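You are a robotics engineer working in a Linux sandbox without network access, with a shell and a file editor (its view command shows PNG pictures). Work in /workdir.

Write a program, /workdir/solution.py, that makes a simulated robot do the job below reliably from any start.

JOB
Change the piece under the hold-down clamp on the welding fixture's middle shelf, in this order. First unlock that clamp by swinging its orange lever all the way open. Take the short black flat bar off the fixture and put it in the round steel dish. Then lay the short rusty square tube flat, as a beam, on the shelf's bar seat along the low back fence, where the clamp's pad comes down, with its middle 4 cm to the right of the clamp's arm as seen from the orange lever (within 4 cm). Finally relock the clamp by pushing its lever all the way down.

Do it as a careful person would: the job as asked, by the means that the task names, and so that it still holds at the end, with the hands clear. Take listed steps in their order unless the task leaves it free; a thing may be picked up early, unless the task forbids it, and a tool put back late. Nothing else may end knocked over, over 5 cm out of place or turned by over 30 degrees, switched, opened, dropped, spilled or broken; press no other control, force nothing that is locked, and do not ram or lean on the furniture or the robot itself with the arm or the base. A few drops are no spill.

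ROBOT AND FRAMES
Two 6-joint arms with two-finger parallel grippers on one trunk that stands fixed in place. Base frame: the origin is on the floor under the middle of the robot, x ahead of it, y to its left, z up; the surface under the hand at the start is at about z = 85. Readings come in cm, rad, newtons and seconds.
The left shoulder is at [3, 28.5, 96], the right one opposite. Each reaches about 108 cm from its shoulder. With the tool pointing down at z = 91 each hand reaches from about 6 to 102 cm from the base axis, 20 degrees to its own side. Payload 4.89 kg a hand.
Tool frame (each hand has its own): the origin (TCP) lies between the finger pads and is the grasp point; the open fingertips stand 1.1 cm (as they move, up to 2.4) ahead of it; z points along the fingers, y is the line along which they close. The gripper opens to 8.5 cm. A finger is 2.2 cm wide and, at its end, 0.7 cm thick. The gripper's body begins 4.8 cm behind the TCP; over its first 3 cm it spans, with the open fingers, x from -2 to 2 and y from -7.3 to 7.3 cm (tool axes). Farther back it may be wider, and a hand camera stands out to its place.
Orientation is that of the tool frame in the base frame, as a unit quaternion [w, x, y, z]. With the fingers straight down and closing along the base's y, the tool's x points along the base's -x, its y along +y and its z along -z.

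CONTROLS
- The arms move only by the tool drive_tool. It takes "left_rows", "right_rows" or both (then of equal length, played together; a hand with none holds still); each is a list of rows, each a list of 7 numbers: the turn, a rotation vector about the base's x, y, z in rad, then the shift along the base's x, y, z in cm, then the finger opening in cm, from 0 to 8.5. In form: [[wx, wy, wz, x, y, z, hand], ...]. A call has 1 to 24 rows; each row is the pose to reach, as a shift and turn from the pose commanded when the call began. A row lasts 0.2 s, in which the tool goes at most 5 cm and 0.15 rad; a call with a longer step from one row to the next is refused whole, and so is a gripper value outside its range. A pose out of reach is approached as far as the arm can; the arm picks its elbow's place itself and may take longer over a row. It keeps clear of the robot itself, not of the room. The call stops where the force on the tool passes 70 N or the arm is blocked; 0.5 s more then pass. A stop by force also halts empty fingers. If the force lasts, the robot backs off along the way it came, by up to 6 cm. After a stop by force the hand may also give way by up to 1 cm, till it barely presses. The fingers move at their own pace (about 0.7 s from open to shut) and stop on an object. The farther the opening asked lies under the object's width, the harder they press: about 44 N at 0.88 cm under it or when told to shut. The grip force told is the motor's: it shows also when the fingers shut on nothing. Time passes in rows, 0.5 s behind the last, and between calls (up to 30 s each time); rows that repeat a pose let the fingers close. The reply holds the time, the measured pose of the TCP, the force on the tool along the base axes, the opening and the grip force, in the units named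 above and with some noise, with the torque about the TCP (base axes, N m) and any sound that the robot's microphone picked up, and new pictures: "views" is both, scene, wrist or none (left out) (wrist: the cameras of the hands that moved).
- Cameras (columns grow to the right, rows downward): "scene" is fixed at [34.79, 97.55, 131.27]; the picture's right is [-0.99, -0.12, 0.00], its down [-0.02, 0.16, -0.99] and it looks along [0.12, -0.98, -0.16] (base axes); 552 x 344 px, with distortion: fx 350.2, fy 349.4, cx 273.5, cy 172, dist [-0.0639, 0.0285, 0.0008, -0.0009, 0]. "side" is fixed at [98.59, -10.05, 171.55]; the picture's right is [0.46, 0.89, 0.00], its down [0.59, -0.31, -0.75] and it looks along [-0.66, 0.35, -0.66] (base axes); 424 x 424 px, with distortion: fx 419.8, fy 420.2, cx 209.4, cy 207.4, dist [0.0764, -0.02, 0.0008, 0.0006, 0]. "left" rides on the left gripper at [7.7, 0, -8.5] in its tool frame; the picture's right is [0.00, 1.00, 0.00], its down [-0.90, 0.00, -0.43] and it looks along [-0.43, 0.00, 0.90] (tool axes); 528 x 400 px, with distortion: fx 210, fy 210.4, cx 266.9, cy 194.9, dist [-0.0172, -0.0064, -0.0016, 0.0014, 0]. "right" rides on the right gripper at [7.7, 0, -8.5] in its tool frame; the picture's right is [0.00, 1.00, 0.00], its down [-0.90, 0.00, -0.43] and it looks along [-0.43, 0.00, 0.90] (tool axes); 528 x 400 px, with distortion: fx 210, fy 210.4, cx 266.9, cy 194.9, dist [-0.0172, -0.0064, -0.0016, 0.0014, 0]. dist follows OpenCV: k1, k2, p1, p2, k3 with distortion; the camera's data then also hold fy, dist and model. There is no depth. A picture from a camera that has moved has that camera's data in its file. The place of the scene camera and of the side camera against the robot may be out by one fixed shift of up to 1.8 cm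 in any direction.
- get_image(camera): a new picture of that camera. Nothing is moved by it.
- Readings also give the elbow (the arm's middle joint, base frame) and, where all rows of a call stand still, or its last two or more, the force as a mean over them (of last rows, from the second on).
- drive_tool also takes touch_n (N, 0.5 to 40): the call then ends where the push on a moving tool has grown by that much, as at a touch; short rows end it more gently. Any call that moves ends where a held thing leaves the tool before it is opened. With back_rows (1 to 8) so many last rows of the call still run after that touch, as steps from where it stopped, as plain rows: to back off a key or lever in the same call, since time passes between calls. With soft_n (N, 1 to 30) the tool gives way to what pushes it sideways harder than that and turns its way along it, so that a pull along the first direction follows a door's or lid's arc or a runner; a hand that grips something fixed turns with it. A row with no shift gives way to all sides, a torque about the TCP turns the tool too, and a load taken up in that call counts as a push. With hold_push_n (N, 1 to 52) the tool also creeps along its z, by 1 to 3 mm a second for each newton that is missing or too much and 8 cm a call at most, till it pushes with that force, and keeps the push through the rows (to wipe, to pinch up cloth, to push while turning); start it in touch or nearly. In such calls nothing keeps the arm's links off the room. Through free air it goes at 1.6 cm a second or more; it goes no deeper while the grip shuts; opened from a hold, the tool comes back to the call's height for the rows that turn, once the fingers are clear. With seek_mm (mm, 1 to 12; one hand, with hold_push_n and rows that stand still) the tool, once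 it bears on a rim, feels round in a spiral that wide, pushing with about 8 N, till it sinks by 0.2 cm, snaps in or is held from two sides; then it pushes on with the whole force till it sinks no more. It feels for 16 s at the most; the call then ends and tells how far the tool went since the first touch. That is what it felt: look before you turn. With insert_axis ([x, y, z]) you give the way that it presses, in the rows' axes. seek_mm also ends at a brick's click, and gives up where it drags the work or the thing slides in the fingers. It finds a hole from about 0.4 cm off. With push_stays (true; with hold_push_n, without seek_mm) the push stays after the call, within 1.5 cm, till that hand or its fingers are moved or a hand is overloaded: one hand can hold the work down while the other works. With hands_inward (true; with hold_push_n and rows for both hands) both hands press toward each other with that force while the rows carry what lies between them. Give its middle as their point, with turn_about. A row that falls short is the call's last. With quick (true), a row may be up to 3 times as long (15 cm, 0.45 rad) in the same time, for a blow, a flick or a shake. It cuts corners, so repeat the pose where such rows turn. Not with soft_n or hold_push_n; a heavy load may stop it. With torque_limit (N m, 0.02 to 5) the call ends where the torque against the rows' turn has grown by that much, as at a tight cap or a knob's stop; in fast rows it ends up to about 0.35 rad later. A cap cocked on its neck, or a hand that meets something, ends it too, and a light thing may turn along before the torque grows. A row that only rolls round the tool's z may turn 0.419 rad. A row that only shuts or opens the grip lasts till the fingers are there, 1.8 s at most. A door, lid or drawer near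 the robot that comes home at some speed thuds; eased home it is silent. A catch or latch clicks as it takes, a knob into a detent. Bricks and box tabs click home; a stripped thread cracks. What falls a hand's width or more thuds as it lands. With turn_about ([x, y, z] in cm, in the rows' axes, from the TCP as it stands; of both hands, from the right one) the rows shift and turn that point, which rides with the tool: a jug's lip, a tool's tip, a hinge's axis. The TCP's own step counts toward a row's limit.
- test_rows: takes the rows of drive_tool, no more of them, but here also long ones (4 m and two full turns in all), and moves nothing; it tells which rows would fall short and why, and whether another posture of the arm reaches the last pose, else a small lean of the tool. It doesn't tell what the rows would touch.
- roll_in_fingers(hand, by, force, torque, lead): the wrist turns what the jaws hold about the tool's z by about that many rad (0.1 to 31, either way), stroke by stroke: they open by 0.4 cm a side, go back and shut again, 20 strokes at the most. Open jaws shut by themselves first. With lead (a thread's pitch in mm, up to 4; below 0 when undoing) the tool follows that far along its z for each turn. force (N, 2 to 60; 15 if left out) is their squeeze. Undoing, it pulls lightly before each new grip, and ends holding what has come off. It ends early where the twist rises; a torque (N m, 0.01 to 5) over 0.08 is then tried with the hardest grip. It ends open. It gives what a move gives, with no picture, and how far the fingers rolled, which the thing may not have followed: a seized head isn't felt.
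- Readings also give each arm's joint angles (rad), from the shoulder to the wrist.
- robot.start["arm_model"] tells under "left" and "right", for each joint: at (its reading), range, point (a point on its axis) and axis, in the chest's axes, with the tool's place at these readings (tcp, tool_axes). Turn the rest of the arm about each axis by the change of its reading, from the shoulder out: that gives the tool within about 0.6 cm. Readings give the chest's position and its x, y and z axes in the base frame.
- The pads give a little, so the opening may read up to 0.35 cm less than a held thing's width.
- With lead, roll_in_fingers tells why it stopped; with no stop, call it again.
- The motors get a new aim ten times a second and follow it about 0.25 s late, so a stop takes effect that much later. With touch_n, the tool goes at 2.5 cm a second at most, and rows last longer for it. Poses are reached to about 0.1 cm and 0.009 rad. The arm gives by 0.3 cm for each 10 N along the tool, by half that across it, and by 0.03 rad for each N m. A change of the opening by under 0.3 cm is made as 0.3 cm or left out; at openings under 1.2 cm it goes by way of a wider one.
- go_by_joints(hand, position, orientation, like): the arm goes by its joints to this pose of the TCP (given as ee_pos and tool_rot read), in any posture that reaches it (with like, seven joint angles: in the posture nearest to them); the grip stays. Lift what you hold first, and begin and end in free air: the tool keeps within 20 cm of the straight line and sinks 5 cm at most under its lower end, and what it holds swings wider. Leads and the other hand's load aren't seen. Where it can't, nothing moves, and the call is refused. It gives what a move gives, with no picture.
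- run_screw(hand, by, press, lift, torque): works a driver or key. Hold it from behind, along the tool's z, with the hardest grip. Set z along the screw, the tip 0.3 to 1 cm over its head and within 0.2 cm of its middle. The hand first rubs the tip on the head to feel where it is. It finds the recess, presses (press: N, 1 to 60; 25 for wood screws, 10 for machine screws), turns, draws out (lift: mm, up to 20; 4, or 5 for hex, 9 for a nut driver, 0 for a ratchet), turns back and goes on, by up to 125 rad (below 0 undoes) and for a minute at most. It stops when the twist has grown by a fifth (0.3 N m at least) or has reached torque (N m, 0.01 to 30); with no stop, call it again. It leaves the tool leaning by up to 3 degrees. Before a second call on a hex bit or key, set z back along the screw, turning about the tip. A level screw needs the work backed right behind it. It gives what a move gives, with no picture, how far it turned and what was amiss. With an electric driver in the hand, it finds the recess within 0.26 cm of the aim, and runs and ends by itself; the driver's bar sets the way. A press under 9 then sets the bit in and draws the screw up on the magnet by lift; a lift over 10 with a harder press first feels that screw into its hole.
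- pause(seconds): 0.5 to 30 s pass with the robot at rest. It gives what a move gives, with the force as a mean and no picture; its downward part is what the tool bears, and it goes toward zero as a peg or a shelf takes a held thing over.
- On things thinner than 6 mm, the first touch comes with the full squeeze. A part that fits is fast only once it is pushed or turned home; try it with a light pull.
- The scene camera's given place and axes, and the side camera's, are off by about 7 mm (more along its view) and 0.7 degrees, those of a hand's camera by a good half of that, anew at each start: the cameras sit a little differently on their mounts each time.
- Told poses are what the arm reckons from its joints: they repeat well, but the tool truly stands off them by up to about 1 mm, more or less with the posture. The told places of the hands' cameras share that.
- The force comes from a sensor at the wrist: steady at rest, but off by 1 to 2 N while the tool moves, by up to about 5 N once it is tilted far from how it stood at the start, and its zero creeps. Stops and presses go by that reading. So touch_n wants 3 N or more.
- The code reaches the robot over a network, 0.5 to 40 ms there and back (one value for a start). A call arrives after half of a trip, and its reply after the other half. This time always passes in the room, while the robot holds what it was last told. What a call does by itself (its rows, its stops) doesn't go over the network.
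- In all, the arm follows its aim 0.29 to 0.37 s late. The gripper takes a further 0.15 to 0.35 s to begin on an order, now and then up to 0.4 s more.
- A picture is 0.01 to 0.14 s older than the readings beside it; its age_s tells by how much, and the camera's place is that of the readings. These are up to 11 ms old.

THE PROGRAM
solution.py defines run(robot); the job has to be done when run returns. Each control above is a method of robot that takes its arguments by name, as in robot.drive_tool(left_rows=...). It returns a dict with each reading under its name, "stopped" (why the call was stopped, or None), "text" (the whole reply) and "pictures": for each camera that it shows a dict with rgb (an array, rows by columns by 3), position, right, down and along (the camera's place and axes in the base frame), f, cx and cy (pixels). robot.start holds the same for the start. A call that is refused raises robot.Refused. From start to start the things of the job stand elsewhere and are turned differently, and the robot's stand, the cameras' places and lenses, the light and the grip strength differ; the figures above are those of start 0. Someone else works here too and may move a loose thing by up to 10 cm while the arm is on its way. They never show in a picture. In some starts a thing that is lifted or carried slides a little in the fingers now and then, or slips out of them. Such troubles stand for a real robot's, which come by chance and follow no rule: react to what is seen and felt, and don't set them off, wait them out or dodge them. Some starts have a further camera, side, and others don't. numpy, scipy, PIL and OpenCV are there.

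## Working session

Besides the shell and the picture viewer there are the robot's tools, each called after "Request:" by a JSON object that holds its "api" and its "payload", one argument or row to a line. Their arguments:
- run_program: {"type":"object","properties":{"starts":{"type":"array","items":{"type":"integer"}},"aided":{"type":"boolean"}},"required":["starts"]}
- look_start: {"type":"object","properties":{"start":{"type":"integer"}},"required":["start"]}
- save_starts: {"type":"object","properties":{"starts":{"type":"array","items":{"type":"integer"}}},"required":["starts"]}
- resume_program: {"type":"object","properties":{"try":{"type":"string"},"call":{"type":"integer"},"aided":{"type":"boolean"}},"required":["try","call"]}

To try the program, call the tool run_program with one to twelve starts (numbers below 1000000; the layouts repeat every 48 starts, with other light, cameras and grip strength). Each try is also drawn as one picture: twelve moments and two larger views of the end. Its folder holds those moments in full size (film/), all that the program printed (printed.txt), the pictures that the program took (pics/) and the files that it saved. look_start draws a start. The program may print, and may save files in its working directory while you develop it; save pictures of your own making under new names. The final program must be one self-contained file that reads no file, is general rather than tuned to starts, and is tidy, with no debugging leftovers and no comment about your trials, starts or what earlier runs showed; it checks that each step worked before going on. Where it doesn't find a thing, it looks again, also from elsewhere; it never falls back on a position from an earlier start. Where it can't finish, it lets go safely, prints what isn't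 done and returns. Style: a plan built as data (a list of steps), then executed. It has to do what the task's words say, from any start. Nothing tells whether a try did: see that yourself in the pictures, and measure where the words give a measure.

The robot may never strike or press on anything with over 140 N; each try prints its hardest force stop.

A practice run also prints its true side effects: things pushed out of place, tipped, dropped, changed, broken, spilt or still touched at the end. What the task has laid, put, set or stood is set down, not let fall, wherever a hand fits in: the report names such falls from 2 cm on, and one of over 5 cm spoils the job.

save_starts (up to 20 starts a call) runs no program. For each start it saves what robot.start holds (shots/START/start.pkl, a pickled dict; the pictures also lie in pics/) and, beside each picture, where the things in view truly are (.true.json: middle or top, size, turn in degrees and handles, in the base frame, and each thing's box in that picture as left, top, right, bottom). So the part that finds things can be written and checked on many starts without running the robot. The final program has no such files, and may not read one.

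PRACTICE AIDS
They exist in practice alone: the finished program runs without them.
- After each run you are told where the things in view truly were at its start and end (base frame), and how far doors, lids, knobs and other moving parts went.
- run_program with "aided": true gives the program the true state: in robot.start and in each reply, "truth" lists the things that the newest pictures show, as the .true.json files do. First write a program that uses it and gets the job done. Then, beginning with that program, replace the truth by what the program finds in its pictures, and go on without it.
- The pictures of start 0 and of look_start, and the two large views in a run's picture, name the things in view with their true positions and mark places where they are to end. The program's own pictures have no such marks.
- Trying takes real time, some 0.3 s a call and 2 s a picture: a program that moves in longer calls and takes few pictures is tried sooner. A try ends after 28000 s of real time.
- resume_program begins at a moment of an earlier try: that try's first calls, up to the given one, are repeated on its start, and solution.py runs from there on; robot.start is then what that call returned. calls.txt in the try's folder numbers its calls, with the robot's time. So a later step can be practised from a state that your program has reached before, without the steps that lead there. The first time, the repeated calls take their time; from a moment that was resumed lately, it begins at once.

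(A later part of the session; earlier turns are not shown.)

```bash
cd /workdir && grep -v route runs/033_start2029/log.txt | awk '/Done: unlock/{p=1} p' | grep -v "look \[" | cut -c1-215 | head -125
```

```text
Done: unlock the middle clamp.
    travel [29] left at [ 1.82 -6.96  6.19] err [0.   0.01 0.01] F [-0.3 -1.1  4.4] w 8.51 z [ 0.47  0.34 -0.81] clk 78.5
  V piece  flat bar (array([ 9.01, -3.77, -6.2 ]), 90) err [ 0.   -0.04 -0.   -0.23] [0.58 0.45] true (array([ 9.05, -3.77, -6.2 ]), -90.0, 0)
    PUSH flat bar [ 9.01 -3.77 -6.2 ] -2.83 ('left', 'z', array([ 0.48, -0.84, -0.26]), 'x', array([ 0.13, -0.22,  0.97]))
    travel [34] left at [ 5.64 11.49 -3.13] err [ 0.03 -0.01 -0.02] F [-0.9 -2.  -2.4] w 0.0 z [ 0.48 -0.84 -0.26] clk 91.2
    feel False [35] left at [ 8.53  6.52 -4.7 ] err [ 0.05  0.05 -0.03] F [-0.59 -1.84 -2.98] w 0.0
    feel False [36] left at [ 8.5   1.69 -4.74] err [ 0.04  0.05 -0.07] F [-0.31 -0.29 -1.59] w 0.0
    feel False [37] left at [ 8.51  2.9  -4.75] err [ 0.01  0.01 -0.01] F [-0.43 -2.51 -2.46] w 0.0
    feel False [38] left at [ 5.64  7.9  -3.2 ] err [ 0.01 -0.02 -0.01] F [-0.25 -2.21 -2.46] w 0.0
    travel [43] left at [ 1.69 -6.08  6.46] err [ 0.01  0.01 -0.01] F [ 0.5 -1.7  2.4] w 8.51 z [ 0.49 -0.   -0.87] clk 120.6
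  V piece  flat bar (array([ 8.89, -6.51, -6.2 ]), 91) err [ 0.05 -0.15 -0.    1.59] [0.45 0.29] true (array([ 9.05, -6.47, -6.2 ]), -91.0, 0)
    LIFT flat bar [ 8.89 -6.51 -6.2 ] right grip [-5.    2.37 -0.  ] z [ 0.39 -0.92  0.  ] spot [-19.08 -17.8  -30.43]
    travel [47] left at [-36.9   39.22  14.92] err [ 0.03 -0.03  0.02] F [-0.1 -0.7  0.1] w 8.51 z [ 0.01 -0.   -1.  ] clk 132.7
    travel [49] right at [  1.07 -14.49  -6.19] err [-0.    0.05  0.01] F [-0.9  1.3  0.2] w 3.46 z [0.92 0.4  0.  ] clk 140.0
    feel False [50] right at [  6.57 -11.55  -6.17] err [-0.01 -0.01  0.03] F [-0.93  1.43  0.23] w 3.46
    fingers 0.0 [52] right at [  6.57 -11.56  -6.16] err [-0.01 -0.02  0.04] F [-0.87  1.13  0.8 ] w 1.22 ff 28.0
    feel False [54] right at [  5.93 -12.52  -4.21] err [ 0.05  0.02 -0.01] F [-1.07  1.36 -3.42] w 1.22
    feel False [55] right at [  0.11 -16.02  -3.68] err [0.04 0.01 0.02] F [-0.83  1.27 -3.49] w 1.22
    travel [58] right at [-19.02 -23.01 -13.72] err [-0.02 -0.05 -0.  ] F [ 0.   0.6 -3.4] w 1.22 z [ 0.37  0.5  -0.78] clk 161.5
  V held BAD flat bar moved [-0.44 -0.    0.3 ] 1.1 err [-0.4   0.02  0.18] [0.54 0.37]
  V dish  [-20.08 -17.86 -34.1 ] err [-0.03  0.2 ] [0.58 0.38 0.58]
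    feel False [60] right at [-18.63 -23.22 -13.72] err [ 0.01  0.02 -0.  ] F [ 0.07  0.72 -3.41] w 1.22
    feel False [61] right at [-18.64 -23.25 -25.69] err [-0.   -0.01  0.03] F [ 0.2   0.55 -3.31] w 1.22
    feel False [62] right at [-18.63 -23.24 -27.89] err [0.01 0.   0.03] F [-0.08  0.84 -3.06] w 1.22
      [63] stop: stopped in row 8 (right hand): touch [] F [-0.4, 2.7, -2.2] at [-18.73 -23.18 -28.49]
    feel True [63] right at [-18.73 -23.18 -28.49] err [0. 0. 0.] F [-0.4  2.7 -2.2] w 1.22
    fingers 2.2 [65] right at [-18.65 -23.21 -28.5 ] err [0. 0. 0.] F [-0.15  0.73  0.07] w 2.17 ff 0.1
    feel False [66] right at [-19.74 -24.6  -26.45] err [-0.04 -0.01 -0.04] F [ 0.25  0.75 -0.08] w 2.17
    feel False [67] right at [-19.73 -24.63 -20.13] err [-0.03 -0.04 -0.02] F [-0.11  0.59 -0.23] w 2.17
    travel [69] right at [-37.02 -56.71  14.9 ] err [-0.04  0.04  0.  ] F [ 0.   0.3 -0.2] w 2.17 z [ 0. -0. -1.] clk 192.6
    travel [71] left at [-22.93 -17.43 -13.29] err [-0.07  0.03  0.01] F [ 0.2 -0.5  1.4] w 8.51 z [ 0.26  0.   -0.97] clk 199.6
  V dish  [-20.16 -18.19 -34.1 ] err [-0.1  -0.03] [0.67 0.53 0.67]
  V piece BAD flat bar (array([-21.13, -17.4 , -31.9 ]), 104) err [-1.   -1.98 -1.2  -0.64] [0.49 0.4 ] true (array([-18.96, -17.86, -30.7 ]), -75.0, 54)
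    travel [73] left at [-29.48 -16.91 -16.41] err [0.03 0.01 0.02] F [-0.4 -0.9  2.5] w 8.51 z [ 0.5  -0.   -0.87] clk 204.8
  V piece BAD flat bar (array([-21.29, -17.38, -30.9 ]), 106) err [-1.06 -2.13 -0.2   1.32] [0.36 0.35] true (array([-18.96, -17.86, -30.7 ]), -75.0, 54)
Done: put the flat bar in the dish.
    travel [75] left at [-16.86   8.46 -15.3 ] err [-0.08  0.01 -0.03] F [-0.2 -0.8  0. ] w 8.51 z [ 0.01 -0.   -1.  ] clk 211.0
  V piece  square tube (array([-17.57,   8.56, -32.85]), 1) err [-0.23  0.11 -0.05  0.57] [0.4  0.28] true (array([-17.35,   8.44, -32.8 ]), 0.0, 0)
    LIFT square tube [-17.57   8.56 -32.85] left grip [-5.    0.    1.49] z [-0.17  0.   -0.98] spot [10.29 -4.   -5.39]
    travel [77] left at [-22.02   8.54 -22.4 ] err [ 0.09  0.02 -0.  ] F [ 0.  -0.2  0.2] w 4.71 z [-0.18  0.   -0.98] clk 215.1
  V piece  square tube (array([-17.36,   8.5 , -32.85]), 0) err [-0.01  0.06 -0.05  0.  ] [0.53 0.35] true (array([-17.35,   8.44, -32.8 ]), 0.0, 0)
    feel False [80] left at [-21.82   8.47 -28.68] err [ 0.07 -0.04  0.02] F [ 0.12 -0.36  0.1 ] w 4.71
    feel False [81] left at [-22.29   8.49 -31.34] err [ 0.07 -0.02  0.02] F [ 0.35 -0.33  0.46] w 4.71
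    fingers 0.0 [83] left at [-22.29   8.49 -31.34] err [ 0.07 -0.02  0.02] F [ 0.09 -0.02  0.93] w 2.51 ff 28.0
    feel False [85] left at [-22.35   8.49 -28.66] err [ 0.01 -0.02 -0.  ] F [ 0.12 -0.52 -1.82] w 2.51
    feel False [86] left at [-22.35   8.51 -22.34] err [0.01 0.   0.02] F [ 0.02 -0.22 -2.35] w 2.51
    travel [92] left at [  6.65 -15.02  -1.66] err [ 0.07 -0.02  0.05] F [-0.1 -1.  -1.2] w 2.51 z [ 0.31 -0.17 -0.94] clk 256.7
  V held  square tube moved [0.04 0.   0.01] 0.1 err [-0.03  0.05  0.06] [0.29 0.19]
    feel False [94] left at [  6.65 -15.02  -1.67] err [ 0.07 -0.05  0.04] F [-0.07 -1.17 -1.14] w 2.51
    feel False [95] left at [ 9.46 -9.99 -1.94] err [ 0.07 -0.02 -0.03] F [-0.65 -0.78 -1.29] w 2.51
    feel False [96] left at [ 9.54 -8.98 -3.43] err [ 0.05 -0.01 -0.02] F [-0.17 -0.67 -1.58] w 2.51
      [97] stop: stopped in row 8 (left hand): touch [] F [-0.1, -0.2, 0.5] at [ 9.51 -8.99 -3.89]
    feel True [97] left at [ 9.51 -8.99 -3.89] err [0. 0. 0.] F [-0.1 -0.2  0.5] w 2.51
      [99] stop: stopped in row 10 (left hand): touch [] F [-1.5, -1.0, -1.2] at [10.14 -8.98 -3.69]
    feel True [99] left at [10.14 -8.98 -3.69] err [0. 0. 0.] F [-1.5 -1.  -1.2] w 2.51
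    fingers 3.5 [102] left at [10.1  -8.94 -3.86] err [0. 0. 0.] F [-0.12 -0.71 -0.4 ] w 3.5 ff 0.0
    feel False [103] left at [10.   -8.99 -2.32] err [-0.05 -0.01 -0.03] F [-0.1  -0.35 -0.48] w 3.5
    feel False [104] left at [ 9.52 -9.48  2.25] err [-0.03  0.    0.04] F [-0.07 -0.82  0.32] w 3.5
    travel [105] left at [ 0.09 -5.04 12.45] err [0.02 0.01 0.02] F [-0.4 -1.8  2.2] w 8.51 z [ 0.5  -0.01 -0.87] clk 283.2
  V piece  square tube (array([10.26, -4.03, -5.55]), 90) err [-0.06  0.09 -0.05  0.81] [0.54 0.41] true (array([10.35, -3.97, -5.5 ]), 89.0, 0)
Done: lay the tube on the bar seat.
    travel [107] left at [-13.01  -4.83  14.8 ] err [-0.04 -0.03 -0.  ] F [ 0.1 -0.7  3.9] w 8.51 z [ 0.47  0.34 -0.81] clk 285.8
  V lever 58.0 [ 0.91 57.  ] true 57.7
    travel [109] left at [-8.11  0.03 14.76] err [-0.    0.03 -0.01] F [-0.4 -0.3  0.8] w 4.03 z [ 0.04 -0.   -1.  ] clk 291.1
    feel False [110] left at [-7.85  0.04  7.75] err [ 0.02  0.04 -0.02] F [-0.32 -0.62  0.79] w 4.03
    fingers 0.0 [112] left at [-7.85  0.03  7.74] err [ 0.02  0.03 -0.03] F [-0.78 -0.85  0.96] w 1.18 ff 28.0
    feel False [113] left at [-10.9    0.03  -1.67] err [0.01 0.03 0.12] F [-0.09 -1.16  7.86] w 1.18
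      [114] stop: stopped in row 19 (left hand): touch [] F [-1.0, -1.9, 4.7] at [-10.75   0.03  -2.68]
    feel True [114] left at [-10.75   0.03  -2.68] err [0. 0. 0.] F [-1.  -1.9  4.7] w 1.18
    fingers 4.0 [116] left at [-10.69  -0.01  -2.67] err [0. 0. 0.] F [-1.02 -1.89  3.64] w 3.99 ff 0.1
    feel False [117] left at [-17.     0.01   0.35] err [0.02 0.02 0.03] F [-0.36 -2.19  2.89] w 3.99
    travel [118] left at [-12.97  -4.78  14.75] err [-0.    0.02 -0.05] F [-0.6 -1.4  3.9] w 8.47 z [ 0.47  0.34 -0.82] clk 319.5
  V lever 0.0 [0.93 0.  ] true -0.0
Done: relock the middle clamp.
    travel [120] left at [ 2.94 -3.59  7.16] err [ 0.02 -0.02 -0.01] F [-0.2 -0.9  2.8] w 8.47 z [ 0.51 -0.   -0.86] clk 322.1
  V piece  square tube (array([10.28, -4.14, -5.55]), 89) err [-0.17  0.07 -0.05 -0.48] [0.54 0.42] true (array([10.35, -3.97, -5.5 ]), 89.0, 0)
    travel [123] left at [-20.61 -17.39 -13.27] err [-0.   -0.    0.05] F [ 0.4 -0.6  0.3] w 8.47 z [ 0.  0. -1.] clk 329.0
  V dish  [-20.12 -18.25 -34.1 ] err [-0.06 -0.09] [0.69 0.59 0.59]
  V piece  flat bar (array([-19.16, -17.95, -30.9 ]), 105) err [ 0.04 -0.22 -0.2   0.03] [0.41 0.39] true (array([-18.96, -17.86, -30.7 ]), -75.0, 54)
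    travel [125] left at [-27.58 -17.49 -15.46] err [-0.05 -0.02 -0.03] F [ 0.1 -0.7  2.5] w 8.47 z [ 0.5  -0.   -0.87] clk 334.1
  V piece BAD flat bar (array([-19.41, -18.04, -31.9 ]), 105) err [ 0.06 -0.49 -1.2   0.01] [0.31 0.3 ] true (array([-18.96, -17.86, -30.7 ]), -75.0, 54)
    travel [127] left at [-27.47   4.29  -3.76] err [ 0.03  0.01 -0.05] F [ 0.1 -1.2  1.4] w 8.47 z [ 0.26  0.   -0.97] clk 341.4
    travel [129] left at [-20.21 -13.95  -1.99] err [0.01 0.05 0.04] F [0.2 0.3 0.5] w 8.47 z [-0.   -0.01 -1.  ] clk 344.7
    travel [131] left at [-35.03 -34.31  -7.41] err [-0.02 -0.03  0.05] F [ 0.  -0.8  2.3] w 8.47 z [ 0.5   0.01 -0.86] clk 348.4
    travel [133] left at [-12.64  -2.06 -19.06] err [ 0.02  0.02 -0.04] F [ 0.  -2.3  3.6] w 8.47 z [ 0.7   0.   -0.71] clk 365.3
  V piece BAD flat bar None err None [0.2 0.2] true (array([-18.96, -17.86, -30.7 ]), -75.0, 54)
    travel [135] left at [-12.78  -1.63 -19.19] err [ 0.02 -0.03 -0.03] F [-0.4 -2.   3.4] w 8.47 z [ 0.71  0.   -0.71] clk 370.1
  V piece BAD flat bar (array([ -1.86,  -1.27, -32.5 ]), 83) err [-11.61  20.8   -1.8  -22.48] [0.28 0.27] true (array([-18.96, -17.86, -30.7 ]), -75.0, 54)
    travel [139] left at [-3.76 -7.96  7.87] err [-0.09  0.05  0.02] F [-0.2 -0.9  3.7] w 8.47 z [ 0.47  0.34 -0.81] clk 378.5
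    travel [141] left at [-4.71 -1.35  8.4 ] err [ 0.08 -0.03 -0.03] F [ 0.4 -0.9  2.7] w 8.47 z [ 0.5   0.   -0.87] clk 383.5
    travel [144] left at [-18.03 -18.21 -13.29] err [-0.02  0.    0.03] F [0.8 0.4 1. ] w 8.47 z [ 0. -0. -1.] clk 397.5
  V dish  [-20.12 -18.27 -34.1 ] err [-0.07 -0.11] [0.72 0.72 0.59]
  V piece  flat bar (array([-19.15, -17.9 , -30.9 ]), 105) err [-0.   -0.2  -0.2  -0.05] [0.48 0.37] true (array([-18.96, -17.86, -30.7 ]), -75.0, 54)
    travel [146] left at [-27.57 -17.42 -15.4 ] err [-0.05  0.    0.03] F [ 0.2 -0.6  2.1] w 8.47 z [ 0.5  -0.   -0.87] clk 402.7
  V piece BAD flat bar (array([-19.53, -17.94, -31.9 ]), 110) err [-0.06 -0.58 -1.2   4.67] [0.3  0.29] true (array([-18.96, -17.86, -30.7 ]), -75.0, 54)
    travel [148] left at [-14.73 -13.02 -16.7 ] err [ 0.03 -0.02 -0.01] F [-0.2 -1.7  2.5] w 8.47 z [ 0.71  0.   -0.71] clk 408.0
    travel [150] left at [-14.74  11.99 -16.68] err [ 0.01 -0.01  0.01] F [-0.4 -1.8  3.1] w 8.47 z [ 0.71  0.   -0.71] clk 411.3
    travel [153] left at [ 1.27 14.83 -8.21] err [-0.04  0.   -0.01] F [ 0.2 -0.1  0.1] w 8.47 z [ 0. -0. -1.] clk 424.2
  V piece BAD flat bar (array([ 11.51,  22.2 , -31.3 ]), 41) err [-30.82  39.78  -0.6  -63.6 ] [0.29 0.28] true (array([-18.96, -17.86, -30.7 ]), -75.0, 54)
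    travel [156] left at [ -6.24  16.1  -16.81] err [0.06 0.02 0.02] F [ 0.7 -0.2  2.7] w 8.47 z [ 0.5  -0.   -0.87] clk 430.6
  V piece BAD flat bar (array([  6.13,  19.89, -32.3 ]), 166) err [-29.98  33.99  -1.6   60.59] [0.28 0.28] true (array([-18.96, -17.86, -30.7 ]), -75.0, 54)
    travel [159] left at [ -8.95  11.3  -16.43] err [-0.08 -0.02 -0.09] F [ 0.8 -0.7  2.6] w 8.47 z [ 0.5   0.   -0.87] clk 437.0
  V piece BAD flat bar (array([ 12.48,  18.14, -32.3 ]), 6) err [-26.65  39.67  -1.6   80.89] [0.27 0.26] true (array([-18.96, -17.86, -30.7 ]), -75.0, 54)
    travel [161] left at [-12.72  11.8  -19.13] err [0.04 0.   0.01] F [-0.6 -1.3  3.4] w 8.47 z [ 0.71 -0.   -0.7 ] clk 441.7
  V piece BAD flat bar (array([ -0.52,   8.05, -31.82]), 94) err [-20.26  24.51  -1.12 -11.15] [0.32 0.31] true (array([-18.96, -17.86, -30.7 ]), -75.0, 54)
    travel [164] left at [8.96 7.74 7.98] err [ 0.02 -0.01 -0.  ] F [0.  0.1 1.5] w 8.47 z [ 0.26 -0.   -0.97] clk 450.1
  V piece BAD flat bar (array([11.53,  8.25, -6.2 ]), 86) err [-17.34  36.2   24.5  -19.13] [0.25 0.22] true (array([-18.96, -17.86, -30.7 ]), -75.0, 54)
    travel [166] left at [9.93 7.33 8.28] err [-0.01  0.01  0.03] F [-0.4  0.2  1.5] w 8.47 z [ 0.26  0.   -0.97] clk 453.4
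  V piece BAD flat bar (array([ 9.85,  8.74, -6.2 ]), 93) err [-18.25  34.7   24.5  -12.47] [0.22 0.18] true (array([-18.96, -17.86, -30.7 ]), -75.0, 54)
Could not see that both pieces are still in place; going back to unlock the middle clamp.
    travel [168] left at [-12.99  -4.85  14.76] err [-0.02 -0.05 -0.04] F [-0.4 -0.3  4.4] w 8.47 z [ 0.47  0.34 -0.81] clk 457.1
  V lever 0.0 [0.93 0.5 ] true -0.0
    travel [170] left at [-16.77   0.03   1.04] err [0.05 0.03 0.09] F [-0.1 -1.6  4.4] w 3.99 z [ 0.87  0.   -0.5 ] clk 462.0
    feel False [171] left at [-10.75   0.09  -2.5 ] err [0.01 0.09 0.05] F [-0.56 -2.16  3.46] w 3.99
    fingers 0.0 [173] left at [-10.78   0.01  -2.5 ] err [-0.02  0.01  0.05] F [-0.6  -4.33  3.88] w 1.18 ff 27.8
    feel False [174] left at [-8.45  0.01  7.22] err [-0.06  0.01  0.01] F [-3.21 -0.87 -1.46] w 1.18
      [175] stop: stopped in row 17 (left hand): touch [] F [0.8, -0.1, -0.8] at [-7.74  0.02  7.87]
    feel True [175] left at [-7.74  0.02  7.87] err [0. 0. 0.] F [ 0.8 -0.1 -0.8] w 1.18
    fingers 4.0 [177] left at [-7.75  0.02  7.87] err [0. 0. 0.] F [0.04 0.16 0.3 ] w 3.99 ff 0.1
    feel False [178] left at [-7.74  0.05 13.47] err [-0.17  0.04 -1.4 ] F [ 0.3 -0.1  0.5] w 3.99
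    travel [179] left at [-12.88  -4.78  14.84] err [0.09 0.02 0.04] F [ 0.5 -0.8  3.1] w 8.51 z [ 0.47  0.34 -0.81] clk 489.6
  V lever 58.0 [ 0.93 57.5 ] true 58.0
Done: unlock the middle clamp.
    travel [183] left at [-12.56   8.09 -18.98] err [-0.09  0.04 -0.07] F [-0.5 -0.8  3.7] w 8.51 z [ 0.71  0.   -0.71] clk 497.1
  V piece BAD flat bar (array([  6.16,  18.53, -32.3 ]), 66) err [-28.66  33.66  -1.6  -39.27] [0.25 0.23] true (array([-18.96, -17.86, -30.7 ]), -75.0, 54)
```

View /workdir/runs/033_start2029/film.png

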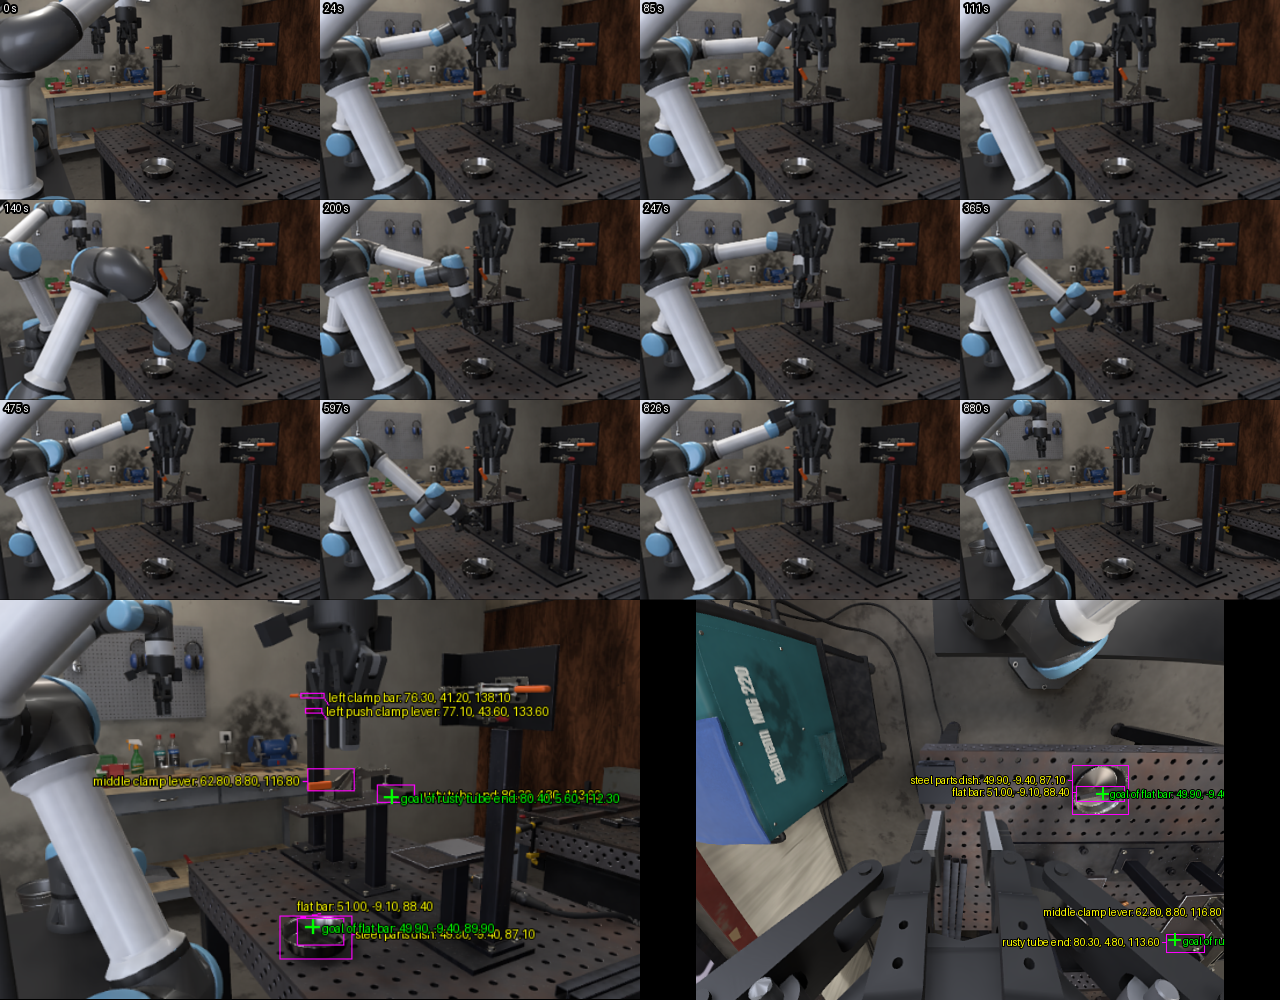

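```bash
cd /workdir; grep -v ^ok /tmp/m_any.txt | tail -30; wc -l dev/parts/*.py; cat dev/parts/f_job.py
```

```text
   133 dev/parts/a_head.py
   408 dev/parts/b_arm.py
    90 dev/parts/c_view.py
   400 dev/parts/c_vision.py
   271 dev/parts/d_moves.py
   163 dev/parts/e_eyes.py
   336 dev/parts/f_job.py
    33 dev/parts/z_check.py
    18 dev/parts/z_drop.py
    69 dev/parts/z_log.py
    41 dev/parts/z_oracle.py
    18 dev/parts/z_x.py
  1980 total


# ------------------------------------------------------------------ the job

class Cell:
    """The robot at the fixture, and what it can do there."""

    def __init__(self, robot):
        self.room = Room([Arm(robot, "left"), Arm(robot, "right")])
        self.eyes, self.planner = Eyes(robot, self.room), Planner(self.room)
        self.attempts = 0       # how often it was tried to set down the piece in the hand

    # ---- the lever

    def lever_grip(self, angle, tilt):
        return (self.room.clamp @ turn("y", angle) @ shift(-10.5, 0, HANDLE_MIDDLE[2])
                @ turn("y", -tilt) @ DOWN @ shift(z=-0.3))

    def choose_lever_grip(self):
        """The arm, and the hand's tilt against the lever, that leave most room all through the swing."""
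        options = []
        for (extra, arm), tilt in itertools.product(enumerate(self.room.arms), range(48, 91, 6)):
            ends = [self.lever_grip(angle, tilt) @ shift(z=-7) for angle in (LEVER_SHUT, LEVER_OPEN)]
            arc = [self.lever_grip(angle, tilt) for angle in np.linspace(LEVER_SHUT - 5, LEVER_OPEN + 5, 9)]
            free = self.room.free_along(arm, ends[:1] + arc + ends[1:], opening=4.0, boxes=FIXTURE_BOXES)
            if free > BODY_SPACE:
                options.append((10 * extra + 0.05 * abs(tilt - 60) - min(free, 2.0), tilt, arm))
        if not options:
            raise Trouble("the lever is out of reach")
        _, tilt, arm = min(options, key=lambda option: option[0])
        return arm, tilt

    def swing_lever(self, goal):
        """Grips the orange handle and takes it round its pivot until it bears on its stop."""
        room = self.room
        start, (arm, tilt) = room.lever, self.choose_lever_grip()
        onward = 1 if goal == LEVER_OPEN else -1

        def arc(first, last):
            return lambda shares: np.array([self.lever_grip(first + share * (last - first), tilt)
                                            for share in shares])

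        arm.opening = 4.0
        room.travel(arm, self.lever_grip(start, tilt) @ shift(z=-7))
        room.lever = None
        try:
            if arm.feel(self.lever_grip(start, tilt)):
                raise Trouble("the hand touched something on its way to the lever")
            arm.set_fingers(0.0)
            if abs(arm.width - HANDLE_SIZE[1]) > 0.5:
                raise Trouble("the fingers did not close on the lever")
            near = goal - 4 * onward
            if (near - start) * onward > 0 and arm.feel_along(arc(start, near), 40.0, 0.5):
                raise Trouble("the lever is too stiff to go on")
            arm.feel_along(arc(near, goal + 6 * onward), 12.0, 0.1)
        finally:
            arm.set_fingers(4.0)
            arm.feel(arm.aim @ shift(z=-7), 15.0)

    def lever_is(self, goal):
        return self.eyes.lever_angle() == goal

    # ---- the pieces

    def take(self, piece, move):
        """Closes the fingers on a piece; returns the piece as last seen."""
        room, arm, hold = self.room, move.arm, move.hold
        way = self.planner.way_in(piece.pose @ hold.grip, loaded=False)
        arm.opening = hold.width + TAKING_GAP
        room.travel(arm, way[0])
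        if way[0][2, 2] < -0.5:
            score, seen = find_piece([arm.look()], piece, room, reach=6)
            if score > CLEAR:
                self.eyes.note(piece, seen)
            if score < FAINT or gap(seen.pose, piece.pose)[0] > 1.0 or gap(seen.pose, piece.pose)[1] > 8:
                raise Trouble(f"the {piece.name} is not where it was")
            piece, way = seen, self.planner.way_in(seen.pose @ hold.grip, loaded=False)
            arm.glide(way[0])
        try:
            if any(arm.feel(pose) for pose in way[1:]):
                raise Trouble(f"the hand touched something on its way to the {piece.name}")
            arm.set_fingers(0.0)
            if not hold.width - 0.45 < arm.width < hold.width + 0.3:
                raise Trouble(f"the fingers did not close squarely on the {piece.name}")
        except Trouble:
            self.let_go(arm, hold.width + TAKING_GAP, way[-1])
            raise
        return piece

    def let_go(self, arm, opening, tool):
        """Opens the fingers and draws the empty hand out from its place at a piece."""
        arm.load = None
        arm.set_fingers(opening)
        for pose in self.planner.way_out(arm, tool, loaded=False):
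            arm.feel(pose, 15.0)

    def push(self, piece, push):
        """Pushes a piece along the shelf with the shut fingers."""
        arm, (above, behind, pushed, backed_off, clear) = push
        arm.opening = 0.0
        self.room.travel(arm, above)
        if arm.feel(behind):
            arm.feel(above, 15.0)
            raise Trouble(f"the hand touched something on its way to the {piece.name}")
        arm.feel(pushed, 15.0, 0.3)
        way = (arm.pose - behind)[:3, 3]
        moved = way * (1 - PUSH_RUN_UP / max(np.linalg.norm(way), PUSH_RUN_UP))
        self.eyes.note(piece, piece._replace(pose=shift(*moved) @ piece.pose))
        short = shift(*(arm.pose - pushed)[:3, 3])
        for pose in (backed_off, clear):
            arm.feel(short @ pose, 15.0)

    def drag(self, piece, drag):
        """Bears on a piece with the shut fingers and slides it over what it lies on."""
        arm, (above, on, dragged, clear) = drag
        arm.opening = 0.0
        self.room.travel(arm, above)
        if arm.feel(shift(z=1.8) @ on) or not arm.feel(shift(z=-0.7) @ on, 5.0, 0.12):
            arm.feel(above, 15.0)
            raise Trouble(f"the fingers did not come to bear on the {piece.name}")
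        start = arm.pose
        arm.rub((dragged - on)[:2, 3], 20.0)
        self.eyes.note(piece, piece._replace(pose=shift(*(arm.pose - start)[:2, 3]) @ piece.pose))
        arm.feel(shift(*(clear - dragged)[:3, 3]) @ arm.aim, 30.0)

    def lift(self, piece, move):
        arm = move.arm
        piece = self.take(piece, move)
        self.eyes.note(piece, None)
        arm.load, self.attempts = piece._replace(pose=np.linalg.inv(move.hold.grip)), 0
        self.draw_out(arm, piece.pose @ move.hold.grip)

    def draw_out(self, arm, tool):
        """Takes the hand out from a piece's place: with the piece, or straight back if that has slipped."""
        name, way = arm.load.name, self.planner.way_out(arm, tool, loaded=True)
        caught = self.still_holds(arm) and any(arm.feel(pose, 25.0) for pose in way)
        if not self.still_holds(arm):
            arm.feel(arm.aim @ shift(z=-5), 15.0)
            raise Trouble(f"the {name} has to be taken again")
        if caught:
            raise Trouble(f"the {name} caught on something")

    def set_down(self, move):
        """Carries the piece in the hand to its spot and lowers it until it is borne."""
        room, planner, arm, spot = self.room, self.planner, move.arm, move.spot
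        name, self.attempts = arm.load.name, self.attempts + 1
        room.travel(arm, planner.way_in(spot @ np.linalg.inv(arm.load.pose), loaded=True)[0])
        view = arm.look()
        arm.load = fit_held(view, arm.load)
        if room.in_dish(spot):
            before, room.dish = room.dish, find_dish([view], room)
            if room.dish is None or gap(before, room.dish)[0] > 1.0:
                raise Trouble("the dish is not where it was")
            spot = room.dish @ relative(before, spot)
        tool = spot @ np.linalg.inv(arm.load.pose)
        way = planner.way_in(tool, loaded=True)
        aside = room.clamp[:3, 0] * (-0.6 if room.on_shelf(spot) else 0.0)
        try:
            if any(arm.feel(pose) for pose in way[:-1]):
                if self.attempts < 5:       # if that happens everywhere, it is the piece that hangs down
                    raise Trouble(f"the {name} touched something on its way down")
            elif not any(arm.feel(shift(*aside + (0, 0, z)) @ tool, 5.0, 0.12) for z in (0.5, -2.2)):
                raise Trouble(f"nothing bears the {name} where it should lie")
            if room.in_dish(spot) and arm.pose[2, 3] > tool[2, 3] + 1.2 and self.attempts == 1:
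                raise Trouble(f"the {name} seems to bear on the dish's rim")
            if room.on_shelf(spot):
                arm.glide(shift(z=0.15) @ arm.aim)
                arm.feel(shift(*-1.7 * aside) @ arm.aim, 5.0, 0.1)
                arm.glide(shift(*0.15 * aside - (0, 0, 0.1)) @ arm.aim)
        except Trouble:
            self.draw_out(arm, tool)
            raise
        self.eyes.note(arm.load, arm.load._replace(pose=arm.pose @ arm.load.pose))
        self.let_go(arm, move.hold.width + LEAVING_GAP, arm.aim)

    def still_holds(self, arm):
        if arm.load is not None:
            arm.play([arm.aim] * 3)
            if arm.width < self.planner.hold_of(arm.load).width - 0.6:
                print(f"The {arm.load.name} slipped out of the {arm.side} hand.")
                arm.load = None
        return arm.load is not None

    def holder(self):
        """The arm that holds a piece, if any does."""
        return next((arm for arm in self.room.arms if self.still_holds(arm)), None)

    def unload(self, arm, spots_for):
        """Sets the held piece down on one of its spots; on the table if it cannot get there in this grip.

        If it has turned so that the fingertips stand out below it, these come to bear instead.
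        """
        planner = self.planner
        held, hold = arm.load._replace(pose=arm.pose @ arm.load.pose), planner.hold_of(arm.load)
        choices = [(spots_for, 0.0), (spots_for, 0.4)] if self.attempts < 3 else []
        for spots, rise in choices + [(planner.table_spots, rise) for rise in (0.0, 0.5, 1.2)]:
            raised = [(cost, shift(z=rise) @ pose) for cost, pose in spots(held)]
            move = raised and planner.best_spot(arm, held, hold, raised, arm.pose)
            if move:
                return self.set_down(move)
        raise Trouble(f"there is no place to set the {held.name} down")

    def bring(self, name, spots_for, push_for):
        """Makes the next move that takes a piece toward its goal: a push, a carry or a drag."""
        planner, arm, piece = self.planner, self.holder(), self.room.pieces.get(name)
        if arm is not None:
            return self.unload(arm, spots_for)
        if piece is None:
            raise Trouble(f"the {name} has to be found again")
        self.eyes.tried.append(piece)
        spots = spots_for(piece)
        move = planner.best_move(piece, spots)
        distance = push_for(piece, move) if self.room.on_shelf(piece.pose) else 0.0
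        push = abs(distance) > 0.5 and planner.best_push(piece, np.clip(distance, -6, 6))
        if push:
            return self.push(piece, push)
        move = move or planner.best_relay(piece, spots)
        if move:
            self.lift(piece, move)
            return self.set_down(move)
        drag = planner.best_drag(piece)
        if drag is None:
            raise Trouble(f"no hand can get at the {name} where it lies")
        return self.drag(piece, drag)

    def over_the_edge(self, piece, move):
        """A piece that no hand can get at is pushed so far that its end stands out over the shelf's side."""
        return 0.0 if move else min(SHELF_RIGHT + 1.55 - self.room.local(piece.pose)[1, 3], 0.0)

    # ---- the bar

    def bring_bar(self):
        if self.room.dish is None:
            self.eyes.locate_dish()
        self.bring(BAR.name, self.planner.dish_spots, self.over_the_edge)

    def bar_in_dish(self):
        bar = None if self.holder() else self.eyes.locate(BAR)
        return bar is not None and self.room.in_dish(bar.pose)

    # ---- the tube

    def seat_error(self, tube, slack=1.0):
        """How far the tube is from its place along the fence; None unless it lies flat along it."""
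        error = relative(self.planner.seat(TUBE), tube.pose)
        along_fence = max(np.abs(error[1:3, 3])) < 0.6 * slack and abs(error[0, 0]) > np.cos(np.radians(5 * slack))
        return error[0, 3] if along_fence else None

    def along_the_fence(self, tube, move):
        """A tube that lies along the fence is pushed the rest of its way."""
        error = self.seat_error(tube)
        return self.over_the_edge(tube, move) if error is None else -error - PUSH_SLACK * np.sign(error)

    def bring_tube(self):
        self.bring(TUBE.name, self.planner.seat_spots, self.along_the_fence)

    def tube_seated(self, slack=1.0):
        """Less error is allowed to the right, where the tube's end would leave the clamp's pad."""
        tube = None if self.holder() else self.eyes.locate(TUBE)
        error = None if tube is None else self.seat_error(tube, slack)
        return error is not None and -0.9 < error / slack < 1.4

    # ---- the end

    def all_in_place(self):
        """The shut clamp hides a part of the tube, whose place can then be judged only roughly."""
        return self.tube_seated(slack=3.0) and self.bar_in_dish()

    def withdraw(self):
        for arm in self.room.arms:
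            self.room.travel(arm, arm.home)

    def withdrawn(self):
        return all(gap(arm.pose, arm.home)[0] < 2 for arm in self.room.arms)

    def give_up(self):
        """Sets down whatever is held and takes the hands away, as far as that can be done."""
        for arm in self.room.arms:
            for _ in range(3):
                try:
                    if self.still_holds(arm):
                        self.unload(arm, self.planner.table_spots)
                    self.room.travel(arm, arm.home)
                    break
                except Trouble as trouble:
                    print(f"While withdrawing: {trouble}.")


# A step acts until it is seen to be done; if its tries run out, the plan goes on from the step named in back.
Step = namedtuple("Step", "what act done tries back", defaults=[None])

PLAN = [
    Step("find the fixture", lambda cell: cell.eyes.find_fixture(), lambda cell: cell.eyes.measured, 4),
    Step("unlock the middle clamp", lambda cell: cell.swing_lever(LEVER_OPEN),
         lambda cell: cell.lever_is(LEVER_OPEN), 4),
    Step("put the flat bar in the dish", Cell.bring_bar, Cell.bar_in_dish, 20),
    Step("lay the tube on the bar seat", Cell.bring_tube, Cell.tube_seated, 20),
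    Step("relock the middle clamp", lambda cell: cell.swing_lever(LEVER_SHUT),
         lambda cell: cell.lever_is(LEVER_SHUT), 2, back="unlock the middle clamp"),
    Step("see that both pieces are still in place", None, Cell.all_in_place, 0, back="unlock the middle clamp"),
    Step("take the hands away", Cell.withdraw, Cell.withdrawn, 2),
]
SETBACKS = 2        # how often the plan may go back


def carry_out(cell, step):
    """Checks whether the step is done, and acts while it is not and tries are left."""
    cell.planner.doubt = 0.0
    for left in range(step.tries, -1, -1):
        try:
            if step.done(cell):
                return True
            if left:
                step.act(cell)
                cell.planner.doubt += 0.15
        except Trouble as trouble:
            print(f"Trying to {step.what}: {trouble}.")
            cell.planner.doubt += 0.4
    return False


def run(robot):
    cell, names = Cell(robot), [step.what for step in PLAN]
    index, setbacks = 0, 0
    while index < len(PLAN):
        step = PLAN[index]
        if carry_out(cell, step):
            print(f"Done: {step.what}.")
            index += 1
        elif step.back and setbacks < SETBACKS:
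            print(f"Could not {step.what}; going back to {step.back}.")
            index, setbacks = names.index(step.back), setbacks + 1
        else:
            cell.give_up()
            print(f"Not done: {'; '.join(names[index:])}.")
            return
```

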